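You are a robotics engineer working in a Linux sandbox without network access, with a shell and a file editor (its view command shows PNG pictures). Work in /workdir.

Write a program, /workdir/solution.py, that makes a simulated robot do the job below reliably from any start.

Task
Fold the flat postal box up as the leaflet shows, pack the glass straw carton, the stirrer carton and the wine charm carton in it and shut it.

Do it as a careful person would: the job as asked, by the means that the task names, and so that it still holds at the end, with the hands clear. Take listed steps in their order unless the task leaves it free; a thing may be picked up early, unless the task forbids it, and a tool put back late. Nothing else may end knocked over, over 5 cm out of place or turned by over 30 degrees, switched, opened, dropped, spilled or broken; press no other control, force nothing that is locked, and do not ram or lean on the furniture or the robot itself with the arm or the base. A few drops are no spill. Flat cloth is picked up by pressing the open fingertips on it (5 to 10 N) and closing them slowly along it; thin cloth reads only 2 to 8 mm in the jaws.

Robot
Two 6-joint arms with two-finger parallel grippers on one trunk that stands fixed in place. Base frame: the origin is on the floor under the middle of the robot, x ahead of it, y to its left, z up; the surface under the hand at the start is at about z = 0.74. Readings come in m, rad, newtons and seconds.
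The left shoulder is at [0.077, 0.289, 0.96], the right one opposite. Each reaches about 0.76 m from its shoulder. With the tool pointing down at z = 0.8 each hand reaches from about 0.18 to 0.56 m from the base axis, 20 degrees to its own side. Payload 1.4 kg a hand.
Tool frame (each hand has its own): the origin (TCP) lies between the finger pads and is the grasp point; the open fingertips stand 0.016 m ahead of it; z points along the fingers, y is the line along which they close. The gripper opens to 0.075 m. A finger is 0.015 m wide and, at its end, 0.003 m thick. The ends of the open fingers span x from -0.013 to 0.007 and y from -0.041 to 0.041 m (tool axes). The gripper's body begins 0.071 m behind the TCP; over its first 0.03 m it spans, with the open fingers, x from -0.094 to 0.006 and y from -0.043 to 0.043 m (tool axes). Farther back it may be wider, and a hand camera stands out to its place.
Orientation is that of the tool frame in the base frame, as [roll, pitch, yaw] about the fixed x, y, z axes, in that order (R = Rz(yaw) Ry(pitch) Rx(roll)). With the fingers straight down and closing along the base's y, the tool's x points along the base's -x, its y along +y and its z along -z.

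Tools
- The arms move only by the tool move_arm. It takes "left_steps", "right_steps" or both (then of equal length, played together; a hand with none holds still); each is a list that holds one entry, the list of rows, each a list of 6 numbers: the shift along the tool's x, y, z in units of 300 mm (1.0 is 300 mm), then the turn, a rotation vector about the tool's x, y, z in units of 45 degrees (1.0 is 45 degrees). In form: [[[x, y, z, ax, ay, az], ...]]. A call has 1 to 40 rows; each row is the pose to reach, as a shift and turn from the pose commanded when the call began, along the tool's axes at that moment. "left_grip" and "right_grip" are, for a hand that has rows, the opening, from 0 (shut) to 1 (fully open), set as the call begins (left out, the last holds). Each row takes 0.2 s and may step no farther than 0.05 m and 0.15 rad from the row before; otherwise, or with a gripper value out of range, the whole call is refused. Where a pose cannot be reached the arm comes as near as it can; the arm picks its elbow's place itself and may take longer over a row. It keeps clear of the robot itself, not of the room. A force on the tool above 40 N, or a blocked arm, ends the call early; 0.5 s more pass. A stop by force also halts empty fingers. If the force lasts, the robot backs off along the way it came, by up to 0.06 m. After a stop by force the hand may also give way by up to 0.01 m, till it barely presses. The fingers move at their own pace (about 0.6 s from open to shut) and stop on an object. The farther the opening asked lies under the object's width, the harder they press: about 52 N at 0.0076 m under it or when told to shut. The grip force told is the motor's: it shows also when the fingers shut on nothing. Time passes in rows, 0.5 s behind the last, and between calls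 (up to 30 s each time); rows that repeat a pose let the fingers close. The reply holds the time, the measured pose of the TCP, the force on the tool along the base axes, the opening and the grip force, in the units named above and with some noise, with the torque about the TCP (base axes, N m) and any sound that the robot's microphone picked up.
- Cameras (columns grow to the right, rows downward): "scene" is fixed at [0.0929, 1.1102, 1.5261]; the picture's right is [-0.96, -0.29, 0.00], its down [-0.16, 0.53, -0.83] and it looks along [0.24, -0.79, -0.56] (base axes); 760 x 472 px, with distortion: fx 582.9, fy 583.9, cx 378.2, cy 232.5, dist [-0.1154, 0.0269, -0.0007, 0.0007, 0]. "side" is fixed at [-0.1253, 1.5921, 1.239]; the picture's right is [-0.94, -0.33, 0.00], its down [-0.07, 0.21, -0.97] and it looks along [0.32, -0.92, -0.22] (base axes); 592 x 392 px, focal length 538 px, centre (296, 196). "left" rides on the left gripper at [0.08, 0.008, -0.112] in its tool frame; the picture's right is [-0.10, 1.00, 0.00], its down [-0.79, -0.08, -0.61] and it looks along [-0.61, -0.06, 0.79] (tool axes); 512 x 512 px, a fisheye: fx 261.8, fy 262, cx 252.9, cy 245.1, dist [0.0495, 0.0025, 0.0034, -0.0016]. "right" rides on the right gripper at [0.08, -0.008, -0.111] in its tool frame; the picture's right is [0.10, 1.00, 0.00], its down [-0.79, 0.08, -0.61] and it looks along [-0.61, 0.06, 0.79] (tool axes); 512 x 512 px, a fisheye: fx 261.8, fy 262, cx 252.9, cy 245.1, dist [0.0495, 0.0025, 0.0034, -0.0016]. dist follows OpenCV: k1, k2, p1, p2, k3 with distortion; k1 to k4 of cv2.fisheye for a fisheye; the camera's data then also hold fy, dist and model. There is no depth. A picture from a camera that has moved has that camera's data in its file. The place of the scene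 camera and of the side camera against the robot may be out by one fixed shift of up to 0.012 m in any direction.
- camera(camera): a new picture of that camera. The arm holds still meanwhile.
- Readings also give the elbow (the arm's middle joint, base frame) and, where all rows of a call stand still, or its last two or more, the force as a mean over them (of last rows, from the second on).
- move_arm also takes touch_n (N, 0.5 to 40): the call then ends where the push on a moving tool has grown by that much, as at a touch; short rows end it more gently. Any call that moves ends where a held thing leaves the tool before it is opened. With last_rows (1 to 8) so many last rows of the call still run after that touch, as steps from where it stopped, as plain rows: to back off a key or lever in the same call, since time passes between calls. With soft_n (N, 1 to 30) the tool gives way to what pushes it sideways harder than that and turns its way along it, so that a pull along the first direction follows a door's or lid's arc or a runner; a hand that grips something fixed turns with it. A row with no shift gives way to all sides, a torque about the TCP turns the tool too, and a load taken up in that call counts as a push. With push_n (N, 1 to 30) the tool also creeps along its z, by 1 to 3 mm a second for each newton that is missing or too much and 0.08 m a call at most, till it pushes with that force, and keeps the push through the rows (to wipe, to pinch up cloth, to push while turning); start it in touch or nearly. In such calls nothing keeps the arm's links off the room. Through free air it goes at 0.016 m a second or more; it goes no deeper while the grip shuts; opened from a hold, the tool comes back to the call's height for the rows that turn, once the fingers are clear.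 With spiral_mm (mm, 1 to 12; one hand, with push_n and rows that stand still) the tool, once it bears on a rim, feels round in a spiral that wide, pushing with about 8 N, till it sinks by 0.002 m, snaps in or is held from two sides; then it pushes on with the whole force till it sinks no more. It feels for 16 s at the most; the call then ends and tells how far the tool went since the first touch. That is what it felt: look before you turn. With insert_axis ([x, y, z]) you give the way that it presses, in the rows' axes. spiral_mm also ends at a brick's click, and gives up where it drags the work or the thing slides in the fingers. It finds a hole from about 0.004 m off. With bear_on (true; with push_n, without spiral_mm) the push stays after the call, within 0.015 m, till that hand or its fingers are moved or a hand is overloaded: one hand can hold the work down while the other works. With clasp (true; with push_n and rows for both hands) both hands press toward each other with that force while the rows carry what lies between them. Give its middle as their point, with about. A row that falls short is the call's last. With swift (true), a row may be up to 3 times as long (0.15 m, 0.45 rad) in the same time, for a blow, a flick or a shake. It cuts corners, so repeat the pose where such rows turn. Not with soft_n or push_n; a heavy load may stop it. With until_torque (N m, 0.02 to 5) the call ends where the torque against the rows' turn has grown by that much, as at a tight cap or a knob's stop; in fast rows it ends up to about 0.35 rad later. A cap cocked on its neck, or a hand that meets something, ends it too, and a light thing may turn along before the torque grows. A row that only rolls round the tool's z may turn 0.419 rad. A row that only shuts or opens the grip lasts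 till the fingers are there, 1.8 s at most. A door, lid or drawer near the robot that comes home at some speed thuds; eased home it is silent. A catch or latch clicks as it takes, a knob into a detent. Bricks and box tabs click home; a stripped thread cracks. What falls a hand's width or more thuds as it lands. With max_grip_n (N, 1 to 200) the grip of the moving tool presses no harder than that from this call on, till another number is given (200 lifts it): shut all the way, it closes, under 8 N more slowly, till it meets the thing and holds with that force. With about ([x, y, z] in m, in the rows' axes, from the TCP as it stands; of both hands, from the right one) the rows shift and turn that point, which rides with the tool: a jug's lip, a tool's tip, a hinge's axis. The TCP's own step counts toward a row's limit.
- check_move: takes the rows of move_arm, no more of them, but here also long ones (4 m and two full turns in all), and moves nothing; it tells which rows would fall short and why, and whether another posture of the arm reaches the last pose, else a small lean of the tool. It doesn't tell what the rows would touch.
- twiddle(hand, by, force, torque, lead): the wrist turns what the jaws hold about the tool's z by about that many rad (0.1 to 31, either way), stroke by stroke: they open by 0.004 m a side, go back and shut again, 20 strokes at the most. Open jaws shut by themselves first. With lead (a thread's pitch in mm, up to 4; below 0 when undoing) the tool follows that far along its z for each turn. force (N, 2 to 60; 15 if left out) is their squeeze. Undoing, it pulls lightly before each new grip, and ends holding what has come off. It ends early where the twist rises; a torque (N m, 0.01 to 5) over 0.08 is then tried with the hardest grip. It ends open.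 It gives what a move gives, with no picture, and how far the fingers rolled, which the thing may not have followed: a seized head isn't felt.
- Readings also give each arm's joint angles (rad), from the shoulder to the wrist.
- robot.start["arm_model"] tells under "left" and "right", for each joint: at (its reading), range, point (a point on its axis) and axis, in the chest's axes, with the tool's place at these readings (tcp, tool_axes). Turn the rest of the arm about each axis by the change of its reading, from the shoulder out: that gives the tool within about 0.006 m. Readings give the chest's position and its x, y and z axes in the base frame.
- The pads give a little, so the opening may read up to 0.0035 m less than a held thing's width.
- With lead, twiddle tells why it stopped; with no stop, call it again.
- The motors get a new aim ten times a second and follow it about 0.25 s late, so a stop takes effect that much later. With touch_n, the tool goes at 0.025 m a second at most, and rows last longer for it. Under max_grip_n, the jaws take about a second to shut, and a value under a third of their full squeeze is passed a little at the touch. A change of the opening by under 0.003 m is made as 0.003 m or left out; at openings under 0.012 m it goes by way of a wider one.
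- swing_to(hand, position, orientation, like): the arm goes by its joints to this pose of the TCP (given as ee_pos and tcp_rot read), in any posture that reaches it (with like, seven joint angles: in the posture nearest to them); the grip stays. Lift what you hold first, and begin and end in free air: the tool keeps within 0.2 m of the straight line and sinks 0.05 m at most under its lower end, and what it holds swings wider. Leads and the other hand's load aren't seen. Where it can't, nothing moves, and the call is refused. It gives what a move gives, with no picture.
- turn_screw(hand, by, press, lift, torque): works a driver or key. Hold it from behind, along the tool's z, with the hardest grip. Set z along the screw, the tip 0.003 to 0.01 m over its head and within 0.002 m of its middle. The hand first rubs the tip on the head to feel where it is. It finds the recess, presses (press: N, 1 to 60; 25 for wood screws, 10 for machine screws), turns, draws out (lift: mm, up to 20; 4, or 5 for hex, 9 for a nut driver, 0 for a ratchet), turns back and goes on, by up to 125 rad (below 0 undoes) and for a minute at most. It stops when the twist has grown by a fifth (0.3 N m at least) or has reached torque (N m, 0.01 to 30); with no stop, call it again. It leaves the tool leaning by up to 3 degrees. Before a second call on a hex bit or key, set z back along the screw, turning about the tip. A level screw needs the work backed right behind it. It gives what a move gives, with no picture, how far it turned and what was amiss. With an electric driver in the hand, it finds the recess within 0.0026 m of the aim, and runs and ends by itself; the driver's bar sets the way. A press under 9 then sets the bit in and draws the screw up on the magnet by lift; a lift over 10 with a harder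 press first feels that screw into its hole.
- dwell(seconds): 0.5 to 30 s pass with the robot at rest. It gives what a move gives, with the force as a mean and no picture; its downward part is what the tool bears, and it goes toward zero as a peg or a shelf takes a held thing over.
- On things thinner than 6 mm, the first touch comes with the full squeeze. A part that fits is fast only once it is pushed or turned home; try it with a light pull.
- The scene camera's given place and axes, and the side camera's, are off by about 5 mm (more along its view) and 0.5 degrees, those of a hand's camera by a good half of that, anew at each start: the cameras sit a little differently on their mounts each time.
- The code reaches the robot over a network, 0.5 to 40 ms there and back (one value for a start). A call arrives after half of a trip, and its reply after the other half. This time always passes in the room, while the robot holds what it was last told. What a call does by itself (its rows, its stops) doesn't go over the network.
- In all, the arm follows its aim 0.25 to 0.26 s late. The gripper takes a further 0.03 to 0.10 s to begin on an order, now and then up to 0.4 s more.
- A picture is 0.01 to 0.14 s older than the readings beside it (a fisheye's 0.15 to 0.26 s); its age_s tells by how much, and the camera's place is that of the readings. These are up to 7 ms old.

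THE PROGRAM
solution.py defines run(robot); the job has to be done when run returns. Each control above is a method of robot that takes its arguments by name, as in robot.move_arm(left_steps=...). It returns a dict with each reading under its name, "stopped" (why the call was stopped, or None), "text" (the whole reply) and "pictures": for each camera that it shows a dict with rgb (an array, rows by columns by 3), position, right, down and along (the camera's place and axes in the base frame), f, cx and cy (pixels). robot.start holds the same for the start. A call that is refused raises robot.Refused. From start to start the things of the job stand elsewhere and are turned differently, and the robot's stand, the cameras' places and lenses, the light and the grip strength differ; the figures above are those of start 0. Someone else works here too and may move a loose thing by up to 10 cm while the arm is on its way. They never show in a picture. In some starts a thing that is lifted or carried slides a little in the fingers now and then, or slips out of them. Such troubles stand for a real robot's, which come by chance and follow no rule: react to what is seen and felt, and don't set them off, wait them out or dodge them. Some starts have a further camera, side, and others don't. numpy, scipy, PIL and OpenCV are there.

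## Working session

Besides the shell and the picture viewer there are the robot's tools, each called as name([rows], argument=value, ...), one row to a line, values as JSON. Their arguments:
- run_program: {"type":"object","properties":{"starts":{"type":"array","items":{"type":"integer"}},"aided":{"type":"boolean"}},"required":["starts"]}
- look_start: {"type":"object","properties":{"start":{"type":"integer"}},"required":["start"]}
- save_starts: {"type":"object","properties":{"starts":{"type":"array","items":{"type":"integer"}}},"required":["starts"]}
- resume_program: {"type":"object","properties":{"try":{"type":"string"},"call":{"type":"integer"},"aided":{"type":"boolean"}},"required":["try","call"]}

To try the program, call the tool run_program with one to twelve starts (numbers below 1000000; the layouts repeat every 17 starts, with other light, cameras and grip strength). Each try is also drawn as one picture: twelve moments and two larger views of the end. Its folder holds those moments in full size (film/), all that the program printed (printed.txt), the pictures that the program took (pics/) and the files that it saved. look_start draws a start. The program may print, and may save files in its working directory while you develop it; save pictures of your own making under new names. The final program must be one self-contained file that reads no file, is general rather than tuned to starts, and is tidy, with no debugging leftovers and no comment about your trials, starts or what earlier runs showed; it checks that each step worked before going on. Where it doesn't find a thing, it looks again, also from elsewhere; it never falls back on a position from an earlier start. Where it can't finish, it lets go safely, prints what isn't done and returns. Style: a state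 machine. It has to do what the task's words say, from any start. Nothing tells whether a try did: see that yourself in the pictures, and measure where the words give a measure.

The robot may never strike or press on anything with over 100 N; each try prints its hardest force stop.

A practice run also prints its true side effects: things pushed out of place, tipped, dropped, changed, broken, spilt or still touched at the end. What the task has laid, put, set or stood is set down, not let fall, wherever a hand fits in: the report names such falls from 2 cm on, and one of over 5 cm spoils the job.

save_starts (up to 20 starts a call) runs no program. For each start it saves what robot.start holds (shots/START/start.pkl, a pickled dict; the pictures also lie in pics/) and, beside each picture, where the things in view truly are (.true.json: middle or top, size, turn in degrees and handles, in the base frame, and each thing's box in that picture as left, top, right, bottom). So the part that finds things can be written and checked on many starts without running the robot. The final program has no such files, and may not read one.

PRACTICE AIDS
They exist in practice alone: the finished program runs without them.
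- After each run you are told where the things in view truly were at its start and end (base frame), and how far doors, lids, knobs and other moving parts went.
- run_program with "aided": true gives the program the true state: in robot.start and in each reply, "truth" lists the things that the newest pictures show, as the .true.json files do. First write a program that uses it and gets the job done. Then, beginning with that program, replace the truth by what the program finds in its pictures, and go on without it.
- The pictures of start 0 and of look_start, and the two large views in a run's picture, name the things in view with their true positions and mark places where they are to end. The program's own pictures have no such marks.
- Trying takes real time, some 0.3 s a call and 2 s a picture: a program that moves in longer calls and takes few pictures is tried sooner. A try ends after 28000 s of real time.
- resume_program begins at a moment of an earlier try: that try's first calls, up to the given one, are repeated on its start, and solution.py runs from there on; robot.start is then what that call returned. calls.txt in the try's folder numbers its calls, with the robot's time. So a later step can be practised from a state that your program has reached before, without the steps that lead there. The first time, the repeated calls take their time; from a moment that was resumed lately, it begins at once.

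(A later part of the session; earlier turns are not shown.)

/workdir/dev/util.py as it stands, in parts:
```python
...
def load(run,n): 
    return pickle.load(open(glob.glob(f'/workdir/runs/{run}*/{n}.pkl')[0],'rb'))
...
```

```bash
cd /workdir/dev; cat ops.py e1.py off.py lg.sh show.py
```

```text
PARK={h:Way([0.33,0.08+0.3*s,0.97],DOWN) for h,s in SIDE.items()}
class Job:
    def __init__(s,b): s.b=b; s.world=World(np.eye(4)); s.seen={}; s.rng=np.random.default_rng(0); s.world.ang=b.ang
    def look(s):
        T={t['name']:t for t in s.b.truth}; s.seen.update(T); w=s.world
        if 'flat postal box' in T: w.B=true_box(s.b.truth)
        w.ang.update(s.b.angles); w.ang.update(getattr(s,'fixed',{})); w.things=[]
        for n,t in s.seen.items():
            if 'carton' in n and 'size' in t or 'tray' in n:
                h=np.array(t['size'])/2; w.things.append(block(pose(t['centre'],rz(t['yaw'])),-h,h))
    def arm_balls(s,h):
        b=s.b; return [balls(h,ik(h,T)[0],b.r[h+'_opening']) for T in (b.way[h].T,b.cmd[h])]
    def route(s,h,goal,opening):
        others=s.arm_balls(OTHER[h]); blocks=s.world.panels()+s.world.things; start=s.b.way[h]
        def room(q):
            P=balls(h,q,opening)
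            return min(gaps(P,blocks).min(),gaps(P,SLAB).min()-0.01,(P[:,2]-RADII).min()-TABLE,min(apart(P,Q) for Q in others)-0.015),P[0]
        q0,q1=ik(h,start.T)[0],ik(h,goal.T)[0]; ends=[room(q0),room(q1)]
        def path(via):
            qs=[q0]+via+[q1]; out=[]
            for a,c in zip(qs,qs[1:]):
                n=int(np.abs((c-a)*[1.5,1.5,1.3,1,1,0.6]).max()/0.07)+1; out+=[a+(c-a)*t for t in np.arange(1,n+1)/n]
            for q in out[len(out)//2::3]+out:
                r,p=room(q)
                if r<min(0.022,*(e+0.2*np.linalg.norm(p-k) for e,k in ends))-0.003: return None
            return [Way(app(T,goal.at),T[:3,:3],at=goal.at) for T in (links(h,q)[4] for q in out)]
        def raised(w,d):
            q,m=ik(h,w.shifted(np.array(d)).T); return np.clip(q,LIM[:,0]+0.08,LIM[:,1]-0.08)
        park=ik(h,PARK[h].T)[0]
        tries=[[]]+[v for z in (0.05,0.11,0.18) for a,c in [(raised(start,UP*z),raised(goal,UP*z))] for v in ([a],[c],[a,c],[a,park,c])]
        for k in range(150):
            jog=lambda:s.rng.normal([0,0.04*SIDE[h],0.1],0.06)
            via=tries[k] if k<len(tries) else [raised(start,jog())]+[park]*(k%2)+[raised(goal,jog())]
            ways=path(via)
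            if ways: return ways
        raise Halt(f'no free way for the {h} arm {ends}')
    def travel(s,h,goal,grip=None,**kw):
        b=s.b; opening=max(b.r[h+'_opening'],0.075*(grip or 0)) if grip!=0 else 0
        if grip==0 and b.grip[h]!=0: b.let_go(h,0.)
        b.move({h:s.route(h,goal,opening)},{} if grip is None else {h:grip},step=0.04,ang=0.14,**kw)
        if h in b.adrift: t=b.r['time']; b.swing(h,goal); log('(sync',h,f"{b.r['time']-t:.1f}s)")
    def park(s,h): s.travel(h,PARK[h])
    def done(s,c,k):
        s.lift(k.hand); s.look(); s.park(c.hand); s.park(k.hand); log('->',angles(s.b.truth),'call',s.b.calls)
    def press(s,h,w,force,grip=0):
        s.travel(h,w.shifted(UP*0.06),grip); s.b.move({h:[w.shifted(UP*0.012),w.shifted(UP*0.005),w.shifted(UP*0.001),w.shifted(0,-UP*3),w.shifted(0,-UP*force)]})
    def lift(s,h,z=0.06):
        w=s.b.way[h]; s.b.move({h:[w.shifted(0),w.shifted(0),w.shifted(UP*z)]})
    def begin(s,pair,tag,grip=0):
        (c,k),top=pair; b=s.b; h=c.hand; B=s.world.B
        log(tag,h,f'score {top:.1f} rooms {c.room*1e3:.0f} {k.room*1e3:.0f} {k.spare*1e3:.0f} F {k.force:.0f} z',c.ways[0].R[:,2]@B[:3,:3],'hold',app(inv(B),k.ways[0].p))
        s.park(h)
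        if k.force: s.press(k.hand,k.ways[0],k.force)
        else: s.take(k)
        s.travel(h,c.ways[0],grip)
        return c,k
    def arc(s,name,angles,radial):
        """for each stage, the directions in which the hand makes up for its give, and by how much at most"""
        R=s.world.B[:3,:3]; return [[(R@n,0.025),(R@d,radial)] for _,d,n,_ in (hinge(name,a) for a in angles)]
    def raise_edge(s,name):
        b=s.b; c,k=s.begin(edge_lifts(s.world,name),'lift '+name,1); h=c.hand; B=s.world.B; out=B[:3,:3]@hinge(name,{})[1]; edge=c.ways[2]; push=-edge.F@out
        b.move({k.hand:k.ways[0].shifted(0,-UP*k.force+out*push*0.4)}); s.watch=FAMILY[name][:3 if name in 'IP' else 1]; near=c.ways[1]
        def seat(push):
            down=-UP*min(6,push*0.6)
            b.move({h:[near,near.shifted(-UP*0.002,-UP*2),edge.shifted(0,-UP*3-out*min(push,6)),edge.shifted(0,down-out*min(push,7)),edge.shifted(0,down-out*push)]},step=0.005)
            off=b.at(h)-edge.p; s.trace+=f' seat {off@out*1e3:.1f} {off[2]*1e3:.1f} {s.now(1)}:'
            return edge.shifted(np.clip(off,-0.005,0.005)) if off@out>-0.012 else None
        def prime():
            w=seat(8); z0=b.at(h)[2]
            if not w: return
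            for up in np.arange(-2.5,7,0.9):
                b.move({h:w.shifted(UP*0.002,UP*up-out*8)}); rise=b.at(h)[2]-z0; s.trace+=f' {rise*1e3:.1f}={s.now(1)}'
                if rise>(0.006 if name in 'IP' else 0.002): break
            b.move({h:[w.shifted(UP*rise,UP*(up-1)),w.shifted(UP*(rise+0.001)+out*0.012)]},step=0.004); s.trace+=' | '+s.now(1)
        def lift(first,last):
            w=seat(push); ways=c.ways[2+first:last]; d=w and w.p-ways[0].p
            held=w and s.turn(h,[ways[0].shifted(d,edge.F)]+[x.shifted(d,x.F) for x in ways[1:]],s.normals(name,c.angles[2+first:last]),0.004,0.9)
            if held: b.wait(2); s.trace+=' held '+s.now()
            here=Way(b.at(h),edge.R,at=edge.at); b.way[h]=b.way[h].shifted(0) if held else here
            b.move({h:[here.shifted(out*0.02+UP*0.004)] if held else [here,here.shifted(UP*0.04),near.shifted(UP*0.04)]})
            log(s.trace,'|' if held else 'slip',s.now()); s.trace=''
            return held
        for attempt in range(4):
            s.trace=''; s.look()
            if name in 'IP':
                if lift(0,None): break
                continue
            if s.world.ang[name]>16: break
            if s.world.ang[name]<4:
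                prime()
                if not lift(0,6): continue
            if lift(1,None): break
        b.move({h:b.way[h].shifted(UP*0.04)}); s.done(c,k)
    def now(s,d=0): return "/".join(f"{s.b.angles.get(n,np.nan):.{d}f}" for n in s.watch)
    def sweep(s,name):
        b=s.b; c,k=s.begin(sweeps(s.world,name),name); h=c.hand; B=s.world.B; s.trace=''; s.watch=[name]; last=c.ways[-1]; crease,_,_,axis=hinge(name,{})
        b.move({h:c.ways[1:3]},step=0.008); ok=s.turn(h,c.ways[2:-2 if name in 'LR' else None],s.normals(name,c.angles[2:])); log(s.trace,ok); o=''
        def angle(p): d=app(inv(B),p)-crease; return np.degrees(np.arctan2(d[2],d@hinge(name,{})[1]))%360
        t0=b.r['time']; force=0.9
        if name in 'LR': b.move({h:c.ways[-2]},step=0.008)
        else: b.wait(6)
        while name in 'LR' and b.r['time']<t0+11:
            b.move({h:Way(last.p,last.R,last.F*force)}); short=angle(last.p)+3-angle(b.at(h)); o+=f' {short:.0f}/{force:.1f}/{true_angles(b.truth).get(name,0):.0f}'
            force=np.clip(force+0.04*short,0.3,1.25)
        log(o); n=5 if name in 'LR' else min(7,len(c.ways)-2)
        b.move({h:[x.shifted(0) for x in c.ways[-2:-n-1:-1]]+[c.ways[-n].shifted(UP*0.06)]}); s.done(c,k)
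    def raise_lid(s):
        b=s.b; c,k=s.begin(lid_raises(s.world),'lid',0.4); h=c.hand; s.trace=''; s.watch=['B','D','lw','rw','lb','rb']
        b.move({h:c.ways[1]},step=0.012); b.let_go(h,0.,max_grip_n=12); ok=s.turn(h,c.ways[2:-2],s.normals('B',c.angles[2:-2]),0.015,0.8,4); log(s.trace,ok)
        b.wait(6); b.move({h:c.ways[-2]},step=0.012); b.let_go(h,0.35,max_grip_n=200); b.move({h:c.ways[-1]}); s.done(c,k)
    def set_panel(s,name,target):
        b=s.b; c,k=s.begin(panel_sets(s.world,name,target),'set '+name,0.4); h=c.hand
        b.move({h:c.ways[1]},step=0.012); b.let_go(h,0.,max_grip_n=200); b.move({h:c.ways[2]},step=0.005); b.wait(2); log(angles(b.truth))
        b.let_go(h,0.27); b.move({h:c.ways[-1]}); s.done(c,k)
    def bend_lid(s):
        b=s.b; c,k=s.begin(lid_shuts(s.world),'bend'); h=c.hand; B=s.world.B; s.trace=''; s.watch=['B','D']; n=[a.get('D',0)<=36 for a in c.angles].index(False)
        b.move({h:c.ways[1:3]},step=0.008); ok=s.turn(h,c.ways[2:n],s.normals('D',c.angles[2:n]),0.02,0.5,3); log(s.trace,ok); b.wait(8)
        b.move({h:[w.shifted(0) for w in c.ways[n-2:1:-1]]+[c.ways[0]]}); s.done(c,k)
    def squeeze(s):
        b=s.b; pair,top=wing_squeezes(s.world); B=s.world.B; log('squeeze',top,[(c.hand,c.room,c.ways[0].R[:,2]@B[:3,:3]) for c in pair])
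        for c in pair: s.travel(c.hand,c.ways[0],0)
        b.move({c.hand:c.ways[1:3] for c in pair},step=0.008); report(b,B,'touch',SIDE); ahead={h:np.zeros(3) for h in SIDE}
        for i in range(3,len(pair[0].ways)-1):
            for k in range(3):
                b.move({c.hand:c.ways[i].shifted(ahead[c.hand],c.ways[i].F) for c in pair},step=0.008); e={c.hand:b.at(c.hand)-c.ways[i].p for c in pair}
                ii=lambda v:' '.join(f'{x:.0f}' for x in v@B[:3,:3]*1e3); s.watch=['B','D','lw','rw']; box=true_box(b.truth) if any(t['name']=='flat postal box' for t in b.truth) else B
                log(i,' | '.join(f'{ii(e[h])} ; {ii(ahead[h])}' for h in SIDE),'|',s.now(),'box',ii(box[:3,3]-B[:3,3]),f'{heading(box)-heading(B):.0f}')
                for h in SIDE: ahead[h]=np.clip(ahead[h]-0.7*e[h],-0.02,0.02)
                if max(map(np.linalg.norm,e.values()))<0.004: break
        log('call',b.calls); b.pic('scene','a'); b.move({c.hand:[c.ways[-2].shifted(0),c.ways[-1]] for c in pair},step=0.01); report(b,B,'free',()); b.wait(8); report(b,B,'free',()); s.look(); b.pic('scene','b'); log('call',b.calls)
    def shut(s):
        b=s.b; c,k=s.begin(lid_shuts(s.world),'shut'); h=c.hand; B=s.world.B; s.trace=''; s.watch=['B','D','lw','rw']
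        b.move({h:c.ways[1:3]},step=0.008); ok=s.turn(h,c.ways[2:-6],s.normals('D',c.angles[2:-6]),0.016,0.5,8); log(s.trace,ok,'call',b.calls); s.trace=''; report(b,B,' ',(h,))
        if not ok: return
        w=b.way[k.hand]; b.move({k.hand:[w.shifted(0),w.shifted(UP*0.01),w.shifted(UP*0.02-B[:3,0]*0.07)]}); b.pic('scene','a')
        ok=s.turn(h,c.ways[-7:],s.normals('D',c.angles[-7:]),0.008,0.5,8); log(s.trace,ok,'call',b.calls); report(b,B,' ',(h,)); w=c.ways[-1]
        if not ok: b.pic('scene','b'); return
        b.move({h:w.shifted(0,-UP*12)}); report(b,B,'pressed',(h,)); b.wait(5); b.pic('scene','b'); s.lift(h,0.12); report(b,B,'lifted',(h,)); b.wait(10); report(b,B,'free',(h,)); b.pic('scene','c')
    def arrange(s,plan,poses,walls='LR',least=0.):
        for p in [None]+poses:
            B=s.world.B if p is None else pose([*p[:2],TABLE],rz(p[2]))
            if plan(World(B,s.world.ang,s.world.things))[1]>least and (p is None or slides(s.world,B,walls).room>0.005): break
        else: raise Halt('no pose')
        if p: s.slide(B,walls)
    def slide(s,goal,walls):
        b=s.b; c=slides(s.world,goal,walls); h=c.hand; log('slide',h,f'{c.score():.1f} {c.room*1e3:.0f}')
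        s.park(OTHER[h]); s.travel(h,c.ways[0],0.45); b.move({h:c.ways[1]},step=0.012); b.let_go(h,0.)
        b.move({h:[w.shifted(UP*0.003) for w in c.ways[2:-1]]+[c.ways[-2]]},step=0.015,ang=0.08); b.let_go(h,0.45); b.move({h:c.ways[-1]}); s.look()
        report(b,goal,'slid',(h,)); log('call',b.calls)
    def turn_ear(s,name):
        b=s.b; c,k=s.begin(ear_turns(s.world,name),name,0.4); h=c.hand; B=s.world.B; o=''
        b.move({h:c.ways[1]},step=0.012); b.let_go(h,0.)
        for w in c.ways[2:10]:
            b.move({h:w.shifted(0,-UP*2)}); A=true_angles(b.truth); o+=f' {A.get(name,0):.0f}/{A.get(PANELS[name][0],0):.0f}'
        log(o); b.wait(8); report(b,B,'held',SIDE)
        b.move({h:c.ways[10]}); report(b,B,'back',(h,)); b.let_go(h,0.3); report(b,B,'open',(h,)); b.move({h:c.ways[11]},step=0.015); s.done(c,k)
    def follow(s,h,ways,axes,grips=None,step=0.008,slip=1.):
        """go through the ways, making up for the give of the arm along the axes"""
        b=s.b; ahead=np.zeros(len(axes[0]))
        for i,w in enumerate(ways):
            D,most=map(np.array,zip(*axes[i]))
            for k in range(5):
                ahead=np.clip(ahead,-most,most)
                b.move({h:Way(w.p+ahead@D,w.R,w.F,w.at,w.M)},{h:grips[i]} if grips and k==0 else {},step=step); e=D@(b.at(h)-w.p)
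                s.trace+=f' {"." if k else ""}{s.now()}({e[0]*1e3:.0f},{e[1]*1e3:.0f};{ahead[0]*1e3:.0f})'
                if e[1]<-slip: return False
                ahead-=0.7*e
                if np.linalg.norm(e[most>0.01])<0.004+0.001*k: break
        return True
    def turn(s,h,ways,normals,step=0.006,keep=0.6,most=8.):
        """push a panel along the ways, in steps from where the hand has got to, with as much force as it takes"""
        b=s.b; length=np.r_[0,np.cumsum([np.linalg.norm(c.p-app(a.T,c.at)) for a,c in zip(ways,ways[1:])])]; end=length[-1]
        def path(x):
            k=np.interp(x,length,np.arange(len(ways))); i=min(int(k),len(ways)-2)
            return mix(ways[i],ways[i+1],k-i),unit(normals[i]+(normals[i+1]-normals[i])*(k-i))
        aim,extra,off=0.,0.,np.zeros(3)
        for k in range(int(end/step*1.6)+12):
            w,n=path(aim); (w0,_),(w1,_)=path(min(aim,end-0.002)-0.004),path(aim+0.002); t=unit(w1.p-app(w0.T,w1.at))
            sense=(ik(h,w1.T)[0]-ik(h,w0.T)[0])/0.002 if k else None
            b.move({h:Way(w.p+off,w.R,w.F+n*extra,w.at,w.M)},sense=sense,step=step*1.5); e=b.at(h)-w.p; lag=-e@t; aside=e+lag*t
            s.trace+=f' {s.now()}({-lag*1e3:.0f},{np.linalg.norm(aside)*1e3:.0f};{extra:.1f})'
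            if np.linalg.norm(aside)>0.016 or lag<-0.025: return False
            if aim==end and lag<0.003: return True
            J=jac(h,b.read(h))[:3]; stiffness=max(200,1/((n@J)**2/STIFF).sum())
            if k: extra=np.clip(extra+0.6*stiffness*lag,-3,most)
            off=aside*keep; aim=min(max(aim-lag,0)+step,end)
        return False
    def normals(s,name,angles): return [s.world.B[:3,:3]@hinge(name,a)[2] for a in angles]
    def roll_front(s):
        b=s.b; c,k=s.begin(front_rolls(s.world),'front'); h=c.hand; B=s.world.B; n=len(DIE)
        for w in c.ways[1:-n]: b.move({h:w},step=0.008); report(b,B,' ',(h,))
        log('call',b.calls)
        s.follow(h,c.ways[-n:],[[(UP,0.025),(B[:3,0],0 if d[6] else 0.025),(B[:3,1],0.008)] for d in DIE],[d[3]/0.075 for d in DIE],0.005)
        log('call',b.calls)
        return c,k
    def take(s,c):
        s.travel(c.hand,c.ways[0],0.55); s.b.move({c.hand:c.ways[1]},step=0.012); s.b.let_go(c.hand,0.)
    def leave(s,c):
        s.b.let_go(c.hand,0.55); s.b.move({c.hand:c.ways[0]})
    def sweep_lid(s,bend):
        b=s.b; c,k=s.begin(lid_sweeps(s.world,bend),'lid'); h=c.hand; s.trace=''; s.watch=['B','D','P']
        b.move({h:c.ways[1:3]},step=0.008); ok=s.turn(h,c.ways[2:],s.normals('P',c.angles[2:]),0.016,0.5,3); log(s.trace,ok)
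        if not ok: raise Halt('lid')
        b.wait(8); b.move({h:[w.shifted(0) for w in c.ways[-2:4:-1]]+[c.ways[5].shifted(UP*0.03+s.world.B[:3,0]*0.02)]}); s.done(c,k)
    def turn_lid(s,name,top=108):
        b=s.b; c,k=s.begin(lid_turns(s.world,name,top),name,0.53); h=c.hand; B=s.world.B; o=''; s.watch=[name,'B','D']
        b.move({h:c.ways[1]},step=0.012); b.let_go(h,0.)
        for w in c.ways[2:9]:
            b.move({h:w}); o+=' '+s.now()
        log(o); b.wait(8); report(b,B,'held',SIDE)
        b.move({h:c.ways[9]}); report(b,B,'back',(h,)); b.let_go(h,0.4); b.move({h:c.ways[10]},step=0.015); s.done(c,k)
    def raise_flap(s):
        b=s.b; c,k=s.begin(flap_raises(s.world),'raise',0.53); h=c.hand; B=s.world.B; o=''; s.watch=['B','D','P']
        b.move({h:c.ways[1]},step=0.012); b.let_go(h,0.)
        for w in c.ways[2:12]:
            b.move({h:w},step=0.012); o+=' '+s.now()+'(%.0f,%.0f)'%tuple(((b.at(h)-w.p)@B[:3,:3]*1e3)[::2])
        log(o); b.wait(8); report(b,B,'held',SIDE)
        b.move({h:c.ways[12:14]}); report(b,B,'back',(h,)); b.let_go(h,0.4); b.move({h:c.ways[14]},step=0.015); s.done(c,k)
    def jaw_lift(s,name,top,G=11,N=24,A=6):
        b=s.b; c=jaw_lifts(s.world,name); h=c.hand; L=WIDTH[name]; N=min(N,c.force); s.watch=[name]
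        log('jaw',name,h,c.key,f'{c.room*1e3:.0f} N {c.force:.0f}'); s.park(OTHER[h]); s.travel(h,c.ways[0],1)
        for stage in range(5):
            s.look(); rest=max(s.world.ang[name],0); B=s.world.B; o=B[:3,:3]@hinge(name,{})[1]
            if rest>0.64*(top-11)-5: break
            way=lambda *a,**k:jaw_way(name,*c.key,*a,**k).within(B); a=min(0.069-L*np.cos(np.radians(rest)),0.048); path=jaw_path(L,a,rest,top); r0=path[0][1]; first=way(a,r0,0.075); low=(0,-2*(r0<0))
            b.move({h:[first.shifted(UP*0.06),first.shifted(UP*0.012),first.shifted(UP*0.005),first.shifted(UP*0.001),way(a,r0,0.075,2,(0,low[1]/2)),way(a,r0,0.075,14,low)]})
            def state():
                T=b.T(h); y=T[:3,1]*c.key[1]; w=b.r[h+'_opening']; p=app(T,[b.way[h].at[0],-c.key[1]*w/2,0.015])-first.p
                return f'[{s.now()} w{w*1e3:.1f} r{np.degrees(np.arcsin(y[2])):.0f} p{p@o*1e3:.0f} G{b.r[h+"_grasp_force"]:.0f}]'
            t=f'rest {rest:.0f} a {a*1e3:.0f} '
            if rest<45: b.let_go(h,0.,max_grip_n=5); t+=state(); w=b.r[h+'_opening']; a=w-L*np.cos(np.radians(rest)); path=jaw_path(L,a,rest,top)
            for i,(angle,roll,w,f) in enumerate(path):
                stick=angle-roll<53 and rest<45
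                b.move({h:way(a,roll,w,N,(0,f),A*np.interp(angle,[25,50],[1,0.3]))},{h:0. if stick else w/0.075},max_grip_n=G+0.4*(i%2)); t+=f' {angle:.0f}/{w*1e3:.0f}'+state()
                if b.r[h+'_opening']<w-0.006: break
            if b.r[h+'_opening']<w-0.006: b.let_go(h,0.9)
            else: b.wait(6 if angle>140 else 3)
            log(t,'held',state())
            last=b.way[h]; back=path[0]
            for angle,roll,w,f in path[i::-3][1:4] if angle>100 else []: b.move({h:way(a,roll,w,N*0.6)},{h:min(w+0.004,0.075)/0.075})
            b.move({h:way(a,roll,0.075,3)},{h:1.},max_grip_n=200); b.move({h:[way(a,roll,0.075),way(a,roll*0.5,0.075).shifted(UP*0.06)]}); report(b,B,'free',())
        log('call',b.calls)
START='0'; RESUME=(70,363); SHOW=('T','lb','rb','B','D','lw','rw','P')
def need(ok):
    if not ok: raise Halt('failed')
def experiment(b):
    j=Job(b); j.look(); w=j.world; w.ang['rf']=90; j.park('left'); j.park('right')
    j.jaw_lift('rw',162); j.jaw_lift('lw',162)
from util import *
NOLOG=1
for f in ('arm','calfix','space','hw2','plan','view'): exec(open(f'/workdir/dev/{f}.py').read())
_old=Stance.__init__
ALL=[]
def _new(s,world,h,steps,merit=0.,touch=()):
    steps=list(steps); _old(s,world,h,steps,merit,touch); s.args=(world,h,steps,touch); ALL.append(s)
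Stance.__init__=_new
def why(s):
    world,h,steps,touch=s.args; o=[]
    for i,(way,opening,ang) in enumerate(steps):
        w=way.within(world.B); q,m=ik(h,w.T); mm=np.minimum(q-LIM[:,0],LIM[:,1]-q)
        o.append((m*0.1,f'ik{i}:J{mm.argmin()+1 if mm.min()<=m+1e-9 else "reach"}')); P=balls(h,q,opening)
        for n,bl in zip(PANELS,world.panels(ang)):
            g=gaps(P,[bl]); g[:FINGERS]+=0.004 if n not in touch else 1; o.append((g.min(),f'{n}{i}:b{g.argmin()}'))
        o+=[(gaps(P,SLAB).min()-0.015,f'slab{i}'),(gaps(P,world.things).min(),f'thing{i}'),((P[:,2]-RADII)[FINGERS:].min()-TABLE,f'table{i}')]
    v,n=min(o); return v,n
def workers(): 
    W=[(why(c),c.hand[0],round(c.merit,2)) for c in ALL if len(c.args[2])>3]; ALL.clear()
    return ' '.join(f'{h}{w[0]*1e3:.0f}/{w[1]}' for hh in 'lr' for w,h,m in sorted([x for x in W if x[1]==hh],reverse=True)[:4])

def things_of(T):
    out=[]
    for n,t in T.items():
        if 'carton' in n and 'size' in t or 'tray' in n:
            h=np.array(t['size'])/2; out.append(block(pose(t['centre'],rz(t['yaw'])),-h,h))
    return out

import glob
def world_at(run,call=10**6):
    R=pickle.load(open(glob.glob(f'/workdir/runs/{run:03d}_*/rec.pkl')[0],'rb')); seen={}; w=World(np.eye(4))
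    for k in R:
        if k['call']>call: break
        t=k['r'].get('truth') or []; seen.update({x['name']:x for x in t}); w.ang.update(k['ang']); w.ang.update(true_angles(t))
        if any(x['name']=='flat postal box' for x in t): w.B=true_box(t)
    w.things=things_of(seen); return w
#!/bin/sh
cat $(ls -d /workdir/runs/* | sort | tail -1)/log.txt
import sys,glob,pickle,cv2,numpy as np
# show.py run name[:x0,y0,x1,y1] ... -> v/a.png
run=sorted(glob.glob('/workdir/runs/*'))[-1] if sys.argv[1]=='-' else glob.glob(f'/workdir/runs/{int(sys.argv[1]):03d}_*')[0]
H=int(sys.argv[2]); cols=int(sys.argv[3]); ims=[]
for a in sys.argv[4:]:
    n,_,c=a.partition(':')
    if n.startswith('film'):
        im=cv2.imread(sorted(glob.glob(f'{run}/film/*'))[int(n[4:])])
    else: d=pickle.load(open(f'{run}/{n}.pkl','rb')); im=(d['p'] if 'p' in d else d if 'rgb' in d else list(d['pictures'].values())[0])['rgb'][...,::-1]
    if c: x0,y0,x1,y1=map(int,c.split(',')); im=im[y0:y1,x0:x1]
    im=cv2.resize(np.ascontiguousarray(im),(int(im.shape[1]*H/im.shape[0]),H),interpolation=cv2.INTER_CUBIC)
    cv2.putText(im,n,(4,16),0,0.55,(0,255,255),2); ims.append(im)
rows=[np.hstack(ims[i:i+cols]) for i in range(0,len(ims),cols)]; W=max(r.shape[1] for r in rows)
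cv2.imwrite('/workdir/v/a.png',np.vstack([np.pad(r,((0,0),(0,W-r.shape[1]),(0,0))) for r in rows]))
```

View /workdir/start0/pics/000_scene.png

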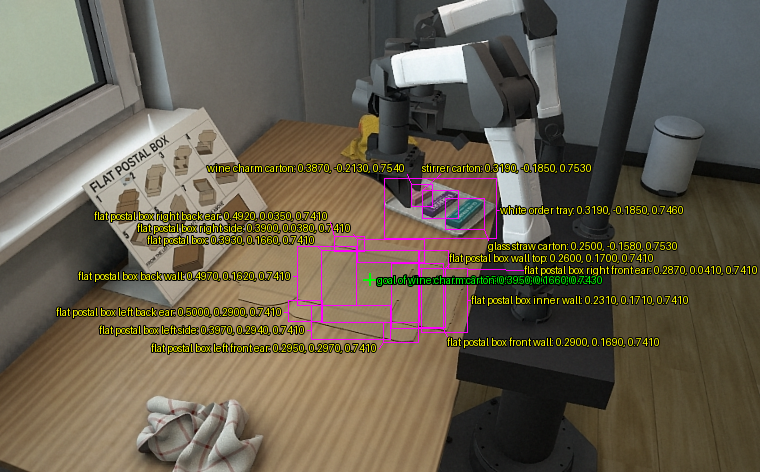

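```bash
cd /workdir; ls v | head -80; ls runs/056_start0 runs/056_start0/film; cat runs/056_start0/log.txt; cat runs/074_start0/log.txt; cat runs/041_start0/solution.py | tail -40
```

```text
a.png
all0.png
all1.png
b.png
box.png
leaf.png
left.png
ortho.png
runs/056_start0:
a.pkl
b.pkl
c.pkl
calls.txt
film
film.png
log.txt
pics
printed.txt
rec.pkl
solution.py

runs/056_start0/film:
00_1075s.png
01_1075s.png
02_1132s.png
03_1132s.png
04_1158s.png
05_1158s.png
06_1172s.png
07_1172s.png
08_1180s.png
09_1180s.png
10_1180s.png
11_1180s.png
{'F': 89.6, 'T': 79.7, 'rf': 90, 'I': 99.4, 'R': 89.7, 'lf': 89.6, 'B': 41.0, 'L': 89.2, 'rb': 93.2, 'lb': 92.7, 'D': 0.1, 'lw': 102.1, 'rw': 98.6, 'P': 102.4}
shut left score 1.6 rooms 16 33 24 F 10 z [-0.3346 -0.5795 -0.7431] hold [-0.0725 -0.06    0.057 ]
(sync left 0.7s)
(sync right 0.7s)
 42/0/102/99/102(1,9;0.0) 47/0/102/99/102(3,9;0.0) 53/1/102/99/102(2,10;-0.4) 58/2/102/99/102(3,9;-0.7) 62/2/102/99/102(4,7;-1.1) 67/2/102/99/102(-0,6;-1.7) 71/3/102/99/102(-0,6;-1.7) 76/4/102/99/102(2,4;-1.6) 80/4/102/99/102(-0,4;-1.9) 85/5/102/99/102(0,2;-1.9) 89/6/102/99/102(-1,2;-2.0) 90/9/102/99/102(-2,2;-1.8) 91/14/102/99/102(-3,1;-1.5) 91/20/102/99/102(-2,1;-1.2) 91/27/102/99/102(-1,1;-0.9) 91/34/102/99/102(-1,0;-0.7) 91/41/102/99/102(0,1;-0.6) 91/48/102/99/102(0,2;-0.7) 91/53/102/99/102(1,3;-0.7) True call 616
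  t=1156 | l (-24 40 132) e(1 0 -2) F(-1 -0 -1) g0 | box 0 1 2 -0 0 T=80 L=89 R=90 lb=93 rb=93 D=53 lw=102 rw=99 P=102
 90/54/102/99/102(6,4;0.0) 90/59/102/99/102(4,5;0.0) 90/64/102/99/102(2,5;-0.6) 90/68/102/99/102(2,5;-1.0) 90/72/102/99/102(0,3;-1.3) 90/76/102/99/102(-0,3;-1.3) 90/80/102/99/102(0,3;-1.3) 90/84/102/99/102(1,3;-1.4) 90/88/102/99/102(-1,2;-1.5) True call 627
  t=1165 | l (-54 42 62) e(0 1 0) F(-1 -2 -1) g0 | box -7 4 1 2 0 T=80 L=89 R=90 lb=93 B=90 D=88 lw=102 rw=99 P=102
pressed t=1166 | l (-52 46 52) e(2 6 -10) F(0 0 -9) g0 | box -6 5 1 2 0 T=80 L=90 R=90 lb=93 B=91 D=93 lw=102 rw=99 P=103
free t=1180 | l (-55 39 122) e(-1 -1 0) F(1 1 1) g0 | box -9 4 1 3 0 T=80 L=90 R=90 lb=89 B=85 D=68 lw=102 rw=99 P=103
calls 633
(sync left 0.7s)
(sync right 0.8s)
jaw rw left (0, 1, 0) 39 N 25
rest 0 a 24 [0 w66.7 r-2 p6 G4] 0/67[1 w65.3 r-2 p5 G14] 3/67[6 w65.2 r1 p5 G13] 7/67[9 w65.0 r3 p5 G12] 11/67[13 w64.8 r6 p5 G11] 15/66[17 w64.4 r9 p5 G8] 20/66[22 w64.0 r11 p4 G7] 25/65[4 w15.0 r11 p9 G0] held [4 w66.9 r17 p5 G0]
free t=781 | box -1 -0 2 1 0 lb=93 rb=96 rw=4
rest 4 a 24 [5 w68.9 r-2 p3 G4] 4/69[6 w67.0 r-2 p3 G12] 8/69[11 w66.7 r0 p3 G10] 11/69[15 w66.5 r3 p3 G9] 15/68[19 w66.0 r5 p3 G16] 20/68[23 w65.6 r8 p3 G12] 25/68[28 w64.9 r11 p3 G9] 31/67[33 w62.5 r15 p4 G7] 37/66[39 w60.7 r19 p4 G7] 43/65[36 w46.0 r24 p13 G3] held [18 w65.8 r26 p12 G0]
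free t=806 | box -2 3 2 1 0 T=80 lb=92 rb=96 rw=18
rest 18 a 26 [18 w72.2 r-2 p3 G3] 18/72[20 w66.5 r-1 p3 G13] 21/72[24 w66.0 r1 p4 G10] 26/71[28 w65.5 r3 p3 G8] 30/71[32 w63.8 r6 p4 G9] held [20 w67.2 r7 p4 G0]
free t=824 | box 1 -1 2 -0 0 lb=92 rb=96 rw=19
rest 19 a 26 [19 w68.2 r-2 p4 G8] 19/68[19 w68.1 r-2 p3 G8] 22/68[23 w67.5 r0 p3 G13] 26/67[28 w67.0 r3 p3 G11] 30/67[32 w66.3 r5 p2 G7] 35/66[37 w65.2 r8 p3 G10] 41/65[42 w62.7 r12 p4 G8] 47/64[48 w60.8 r15 p4 G7] 54/62[46 w44.1 r21 p16 G6] held [24 w66.0 r23 p16 G0]
free t=848 | box -3 5 2 2 0 lb=92 rb=96 rw=24
rest 24 a 28 [24 w68.9 r-2 p3 G3] 24/69[25 w66.3 r-2 p4 G7] 27/68[29 w65.5 r1 p4 G12] 31/68[33 w64.8 r3 p4 G8] 35/67[38 w63.7 r6 p4 G12] 41/66[44 w61.2 r9 p5 G8] 47/65[49 w59.6 r12 p5 G9] 53/63[51 w50.2 r16 p11 G3] held [25 w66.4 r18 p11 G0]
free t=871 | box -1 2 2 1 0 lb=92 rb=96 rw=25
call 429
jaw lw left (0, -1, -12) 27 N 25
rest 0 a 24 [0 w66.8 r-2 p5 G4] 0/67[0 w64.4 r-2 p6 G8] 3/67[3 w64.3 r-0 p6 G8] 7/67[7 w64.2 r2 p6 G7] 11/67[11 w63.2 r5 p6 G11] 15/66[15 w62.9 r8 p6 G10] 20/66[18 w61.1 r11 p3 G10] 26/66[23 w60.7 r14 p3 G8] 32/65[28 w55.3 r19 p6 G6] held [8 w66.3 r19 p3 G0]
free t=898 | box -2 -6 2 -0 0 lb=92 rb=96 lw=8 rw=25
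rest 8 a 24 [9 w64.3 r-2 p7 G5] 8/64[9 w61.6 r-2 p9 G7] 11/64[12 w61.2 r-0 p9 G14] 15/64[15 w60.9 r2 p9 G12] 19/64[18 w60.7 r4 p8 G11] 23/63[23 w60.3 r8 p8 G8] 28/63[28 w58.5 r11 p9 G8] 33/62[32 w55.5 r15 p11 G8] held [11 w66.4 r16 p9 G0]
free t=920 | box -1 -1 2 -0 0 lb=92 rb=96 lw=11 rw=25
rest 11 a 25 [11 w67.5 r-2 p4 G3] 11/67[11 w65.1 r-2 p5 G9] 14/67[15 w64.9 r0 p5 G7] 18/67[19 w62.8 r3 p7 G11] 22/67[22 w62.5 r5 p7 G10] 26/66[27 w62.0 r8 p7 G7] 32/66[32 w60.5 r12 p7 G9] 37/65[37 w58.6 r15 p8 G8] held [14 w66.5 r16 p7 G0]
free t=942 | box -0 0 2 0 0 lb=92 rb=96 lw=14 rw=25
rest 14 a 25 [14 w64.0 r-2 p8 G5] 14/64[14 w61.6 r-2 p10 G8] 17/64[18 w59.5 r1 p11 G12] 20/63[21 w59.3 r3 p11 G10] 24/63[24 w59.0 r5 p10 G9] 28/63[29 w56.3 r9 p12 G9] held [14 w66.3 r9 p9 G0]
free t=962 | box -0 -2 2 0 0 lb=92 rb=96 lw=14 rw=25
rest 14 a 25 [15 w64.4 r-2 p7 G6] 14/64[15 w61.9 r-2 p9 G8] 17/64[18 w61.6 r0 p9 G11] 21/64[22 w59.5 r3 p10 G10] 25/63[26 w59.1 r5 p11 G8] 29/63[30 w57.7 r8 p11 G10] 35/62[35 w57.2 r12 p11 G6] 40/62[39 w55.6 r15 p11 G7] 46/60[45 w53.7 r19 p12 G7] held [18 w66.5 r21 p12 G0]
free t=985 | box 1 2 2 0 0 lb=92 rb=96 lw=18 rw=25
call 491
calls 491
        b.move({h:c.ways[1]},step=0.012); b.let_go(h,0.)
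        for w in c.ways[2:10]:
            b.move({h:w}); A=true_angles(b.truth); o+=f' {A.get(name,0):.0f}/{A.get(PANELS[name][0],0):.0f}'
        log(o); b.wait(8); report(b,B,'held',SIDE)
        b.move({h:c.ways[10]}); b.let_go(h,0.35); b.move({h:c.ways[11]},step=0.015); s.lift(k.hand); s.look(); log('->',angles(b.truth),'call',b.calls)
    def follow(s,h,ways,grips=None,free=None,loud=None,step=0.008):
        """go through the ways, making up for the give of the arm, except along `free`"""
        b=s.b; ahead=np.zeros(3)
        for i,w in enumerate(ways):
            for k in range(2):
                b.move({h:Way(w.p+ahead,w.R,w.F,w.at,w.M)},{h:grips[i]} if grips and k==0 else {},step=step); e=b.at(h)-w.p
                if loud is not None: report(b,loud,f' {ahead@loud[:3,:3]*1e3}',(h,))
                if free and free[i] is not None: e-=free[i]*(e@free[i]); ahead-=free[i]*(ahead@free[i])*0.5
                if np.linalg.norm(e)<0.003: break
                ahead=np.clip(ahead-0.7*e,-0.025,0.025)
                if np.linalg.norm(e)<0.006: break
    def roll_front(s):
        b=s.b; c,k=s.begin(front_rolls(s.world),'front'); h=c.hand; B=s.world.B; n=len(DIE)
        for w in c.ways[1:-n]: b.move({h:w},step=0.008); report(b,B,' ',(h,))
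        log('call',b.calls)
        s.follow(h,c.ways[-n:],[d[3]/0.075 for d in DIE],[B[:3,0] if d[6] else None for d in DIE],B,0.005)
        log('call',b.calls)
        return c,k
START='0'; RESUME=(37,250)
def experiment(b):
    j=Job(b); j.look(); w=j.world; B=w.B; h='right'; k='left'
    c=b.way[h]; R=c.R; sg=np.sign(R[:,1]@B[:3,0]); outer=TIP-[0,sg*0.02,0]
    p=app(B,[-0.0766-0.0015,0,0.003])
    b.move({h:Way(p,R,-UP*5,outer)},step=0.005); report(b,B,'down',(h,))
    j.lift(k,0.015); report(b,B,'lifted',(h,))
    for o in (0.030,0.02,0.012):
        b.move({h:Way(p,R,-UP*5,TIP-[0,sg*max(o,0.01)/2,0])},{h:o/0.075},step=0.005); report(b,B,'close',(h,)); log(b.r['text'][-200:] if 'click' in b.r['text'] else '',b.r[h+'_grasp_force'])
    j.look(); c=top_presses(w,k,j.arm_balls(h)); log(c.room,c.ways[0].R[:,2]@B[:3,:3],app(inv(B),c.ways[0].p)); t=c.ways[0]
    j.travel(k,t.shifted(UP*0.025)); b.move({k:[t.shifted(UP*0.008),t.shifted(UP*0.003),t.shifted(0,-UP*3)]}); log('call',b.calls)
    for f in (8,14,20,26):
        b.move({k:t.shifted(0,-UP*f)}); report(b,B,'press',SIDE); log('CLICK' if 'click' in b.r['text'] else '',b.r[h+'_grasp_force'])
    b.let_go(h,0.); report(b,B,'clamp',SIDE); log('CLICK' if 'click' in b.r['text'] else '',b.r[h+'_grasp_force'])
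    b.pic('scene','a')
    b.let_go(h,0.6); report(b,B,'open',(h,)); j.lift(k,0.02); report(b,B,'up',(h,)); j.park(k); b.let_go(h,1.); j.lift(h,0.08); report(b,B,'up',(h,))
    b.pic('scene','b')
```

View /workdir/v/leaf.png

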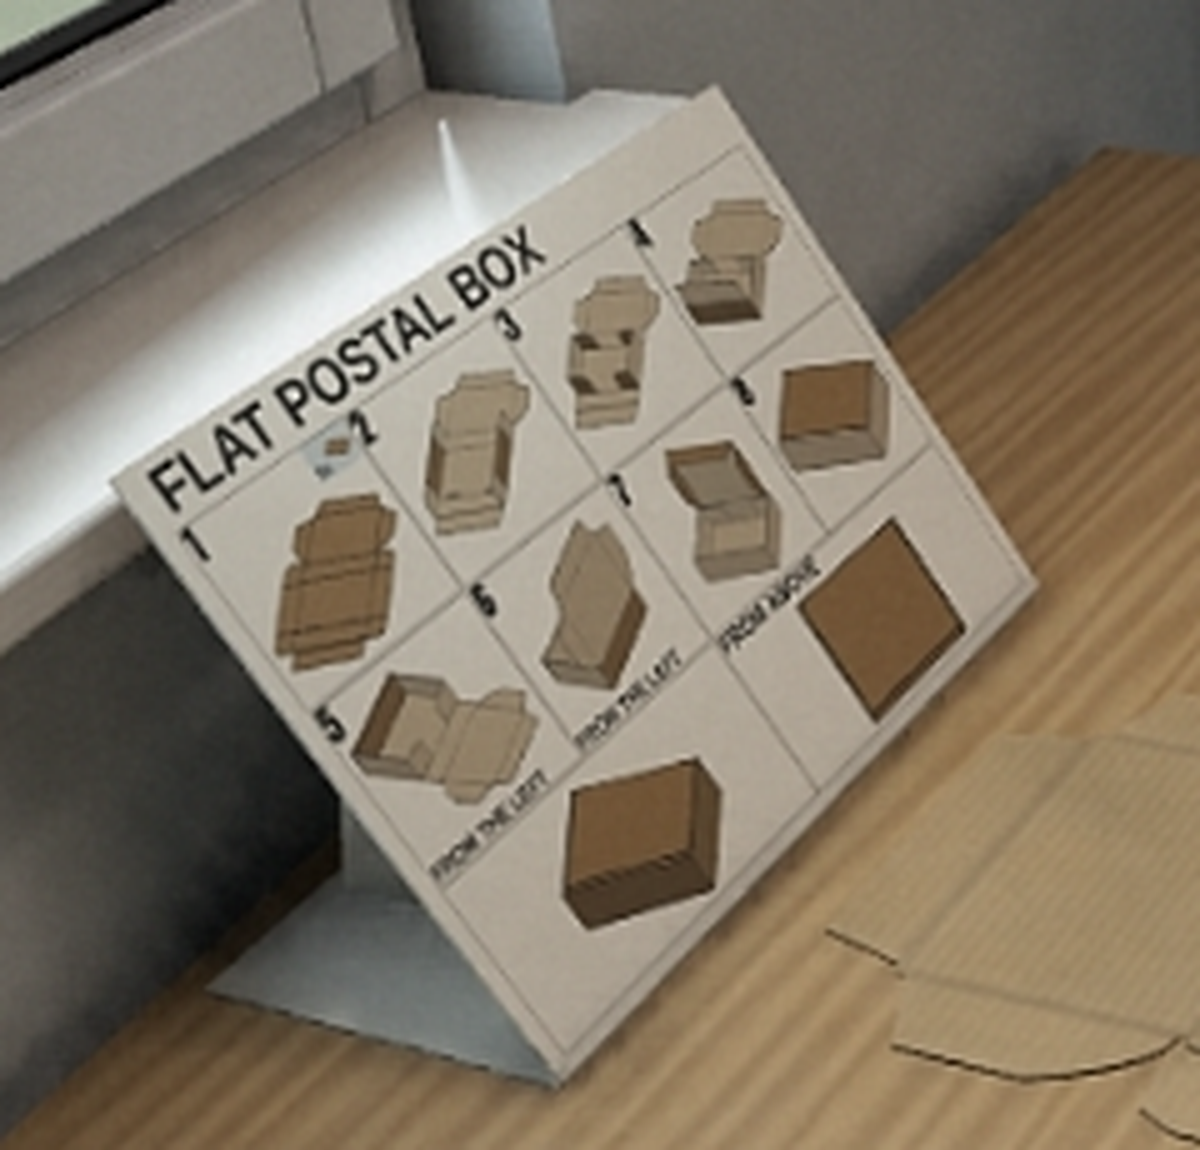

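```bash
cd /workdir; python3 -c "
import json
d=json.load(open('shots/0/pics/'+[f for f in __import__('os').listdir('shots/0/pics') if 'scene' in f and 'true' in f][0]))
for t in (d if isinstance(d,list) else d.get('things',d)): print(t)
" | cut -c1-520; cat runs/056_start0/printed.txt | tail -20
```

```text
{'name': 'flat postal box', 'centre': [0.393, 0.166, 0.741], 'size': [0.203, 0.153, 0.003], 'yaw': -92.0, 'tilt': 0, 'foot_top_z': [0.74, 0.743], 'box': [321, 250, 419, 322]}
{'name': 'glass straw carton', 'centre': [0.25, -0.158, 0.753], 'size': [0.125, 0.04, 0.019], 'yaw': 71.0, 'tilt': 0, 'foot_top_z': [0.744, 0.763], 'box': [445, 198, 484, 229]}
{'name': 'flat postal box inside', 'top': [0.395, 0.166, 0.743], 'size': [0.176, 0.116], 'yaw': -92.0}
{'name': 'stirrer carton', 'centre': [0.319, -0.185, 0.753], 'size': [0.115, 0.034, 0.018], 'yaw': 68.0, 'tilt': 0, 'foot_top_z': [0.744, 0.762], 'box': [422, 190, 458, 218]}
{'name': 'wine charm carton', 'centre': [0.387, -0.213, 0.754], 'size': [0.075, 0.045, 0.02], 'yaw': 65.0, 'tilt': 0, 'foot_top_z': [0.744, 0.764], 'box': [411, 184, 432, 206]}
{'name': 'white order tray', 'centre': [0.319, -0.185, 0.746], 'size': [0.18, 0.24, 0.012], 'yaw': 68.0, 'tilt': 0, 'foot_top_z': [0.74, 0.752], 'box': [384, 178, 496, 238]}
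{'name': 'flat postal box front wall', 'centre': [0.29, 0.169, 0.741], 'moves': 'turns', 'axis': [0.03, 1.0, 0.0], 'pivot': [0.317, 0.168, 0.741], 'now': -0.0, 'shut_open': [90.0, 0.0], 'box': [391, 263, 443, 328]}
{'name': 'flat postal box wall top', 'centre': [0.26, 0.17, 0.741], 'moves': 'turns', 'axis': [0.03, 1.0, 0.0], 'pivot': [0.264, 0.17, 0.741], 'now': -0.0, 'shut_open': [90.0, 0.0], 'box': [418, 268, 445, 327]}
{'name': 'flat postal box right front ear', 'centre': [0.287, 0.041, 0.741], 'handles': [[0.265, 0.046, 0.741]], 'moves': 'turns', 'axis': [0.03, 1.0, 0.0], 'pivot': [0.316, 0.039, 0.741], 'now': -0.0, 'shut_open': [90.0, 0.0], 'box': [418, 250, 448, 268]}
{'name': 'flat postal box inner wall', 'centre': [0.231, 0.171, 0.741], 'handles': [[0.213, 0.171, 0.741]], 'moves': 'turns', 'axis': [0.03, 1.0, 0.0], 'pivot': [0.257, 0.17, 0.741], 'now': 0.0, 'shut_open': [90.0, 0.0], 'box': [421, 268, 467, 332]}
{'name': 'flat postal box right side', 'centre': [0.39, 0.038, 0.741], 'moves': 'turns', 'axis': [-1.0, 0.03, 0.0], 'pivot': [0.39, 0.064, 0.741], 'now': 0.0, 'shut_open': [90.0, 0.0], 'box': [357, 239, 424, 262]}
{'name': 'flat postal box left front ear', 'centre': [0.295, 0.297, 0.741], 'handles': [[0.272, 0.287, 0.741]], 'moves': 'turns', 'axis': [0.03, 1.0, 0.0], 'pivot': [0.324, 0.297, 0.741], 'now': -0.0, 'shut_open': [90.0, 0.0], 'box': [383, 322, 418, 342]}
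{'name': 'flat postal box back wall', 'centre': [0.497, 0.162, 0.741], 'moves': 'turns', 'axis': [-0.03, -1.0, 0.0], 'pivot': [0.47, 0.163, 0.741], 'now': -0.0, 'shut_open': [90.0, 0.0], 'box': [297, 246, 356, 305]}
{'name': 'flat postal box left side', 'centre': [0.397, 0.294, 0.741], 'moves': 'turns', 'axis': [1.0, -0.03, 0.0], 'pivot': [0.397, 0.267, 0.741], 'now': 0.0, 'shut_open': [90.0, 0.0], 'box': [311, 305, 390, 339]}
{'name': 'flat postal box right back ear', 'centre': [0.492, 0.035, 0.741], 'handles': [[0.515, 0.038, 0.741]], 'moves': 'turns', 'axis': [-0.03, -1.0, 0.0], 'pivot': [0.463, 0.035, 0.741], 'now': 0.0, 'shut_open': [90.0, 0.0], 'box': [334, 236, 364, 251]}
{'name': 'flat postal box left back ear', 'centre': [0.5, 0.29, 0.741], 'handles': [[0.522, 0.279, 0.741]], 'moves': 'turns', 'axis': [-0.03, -1.0, 0.0], 'pivot': [0.471, 0.292, 0.741], 'now': 0.0, 'shut_open': [90.0, 0.0], 'box': [288, 300, 322, 321]}
```

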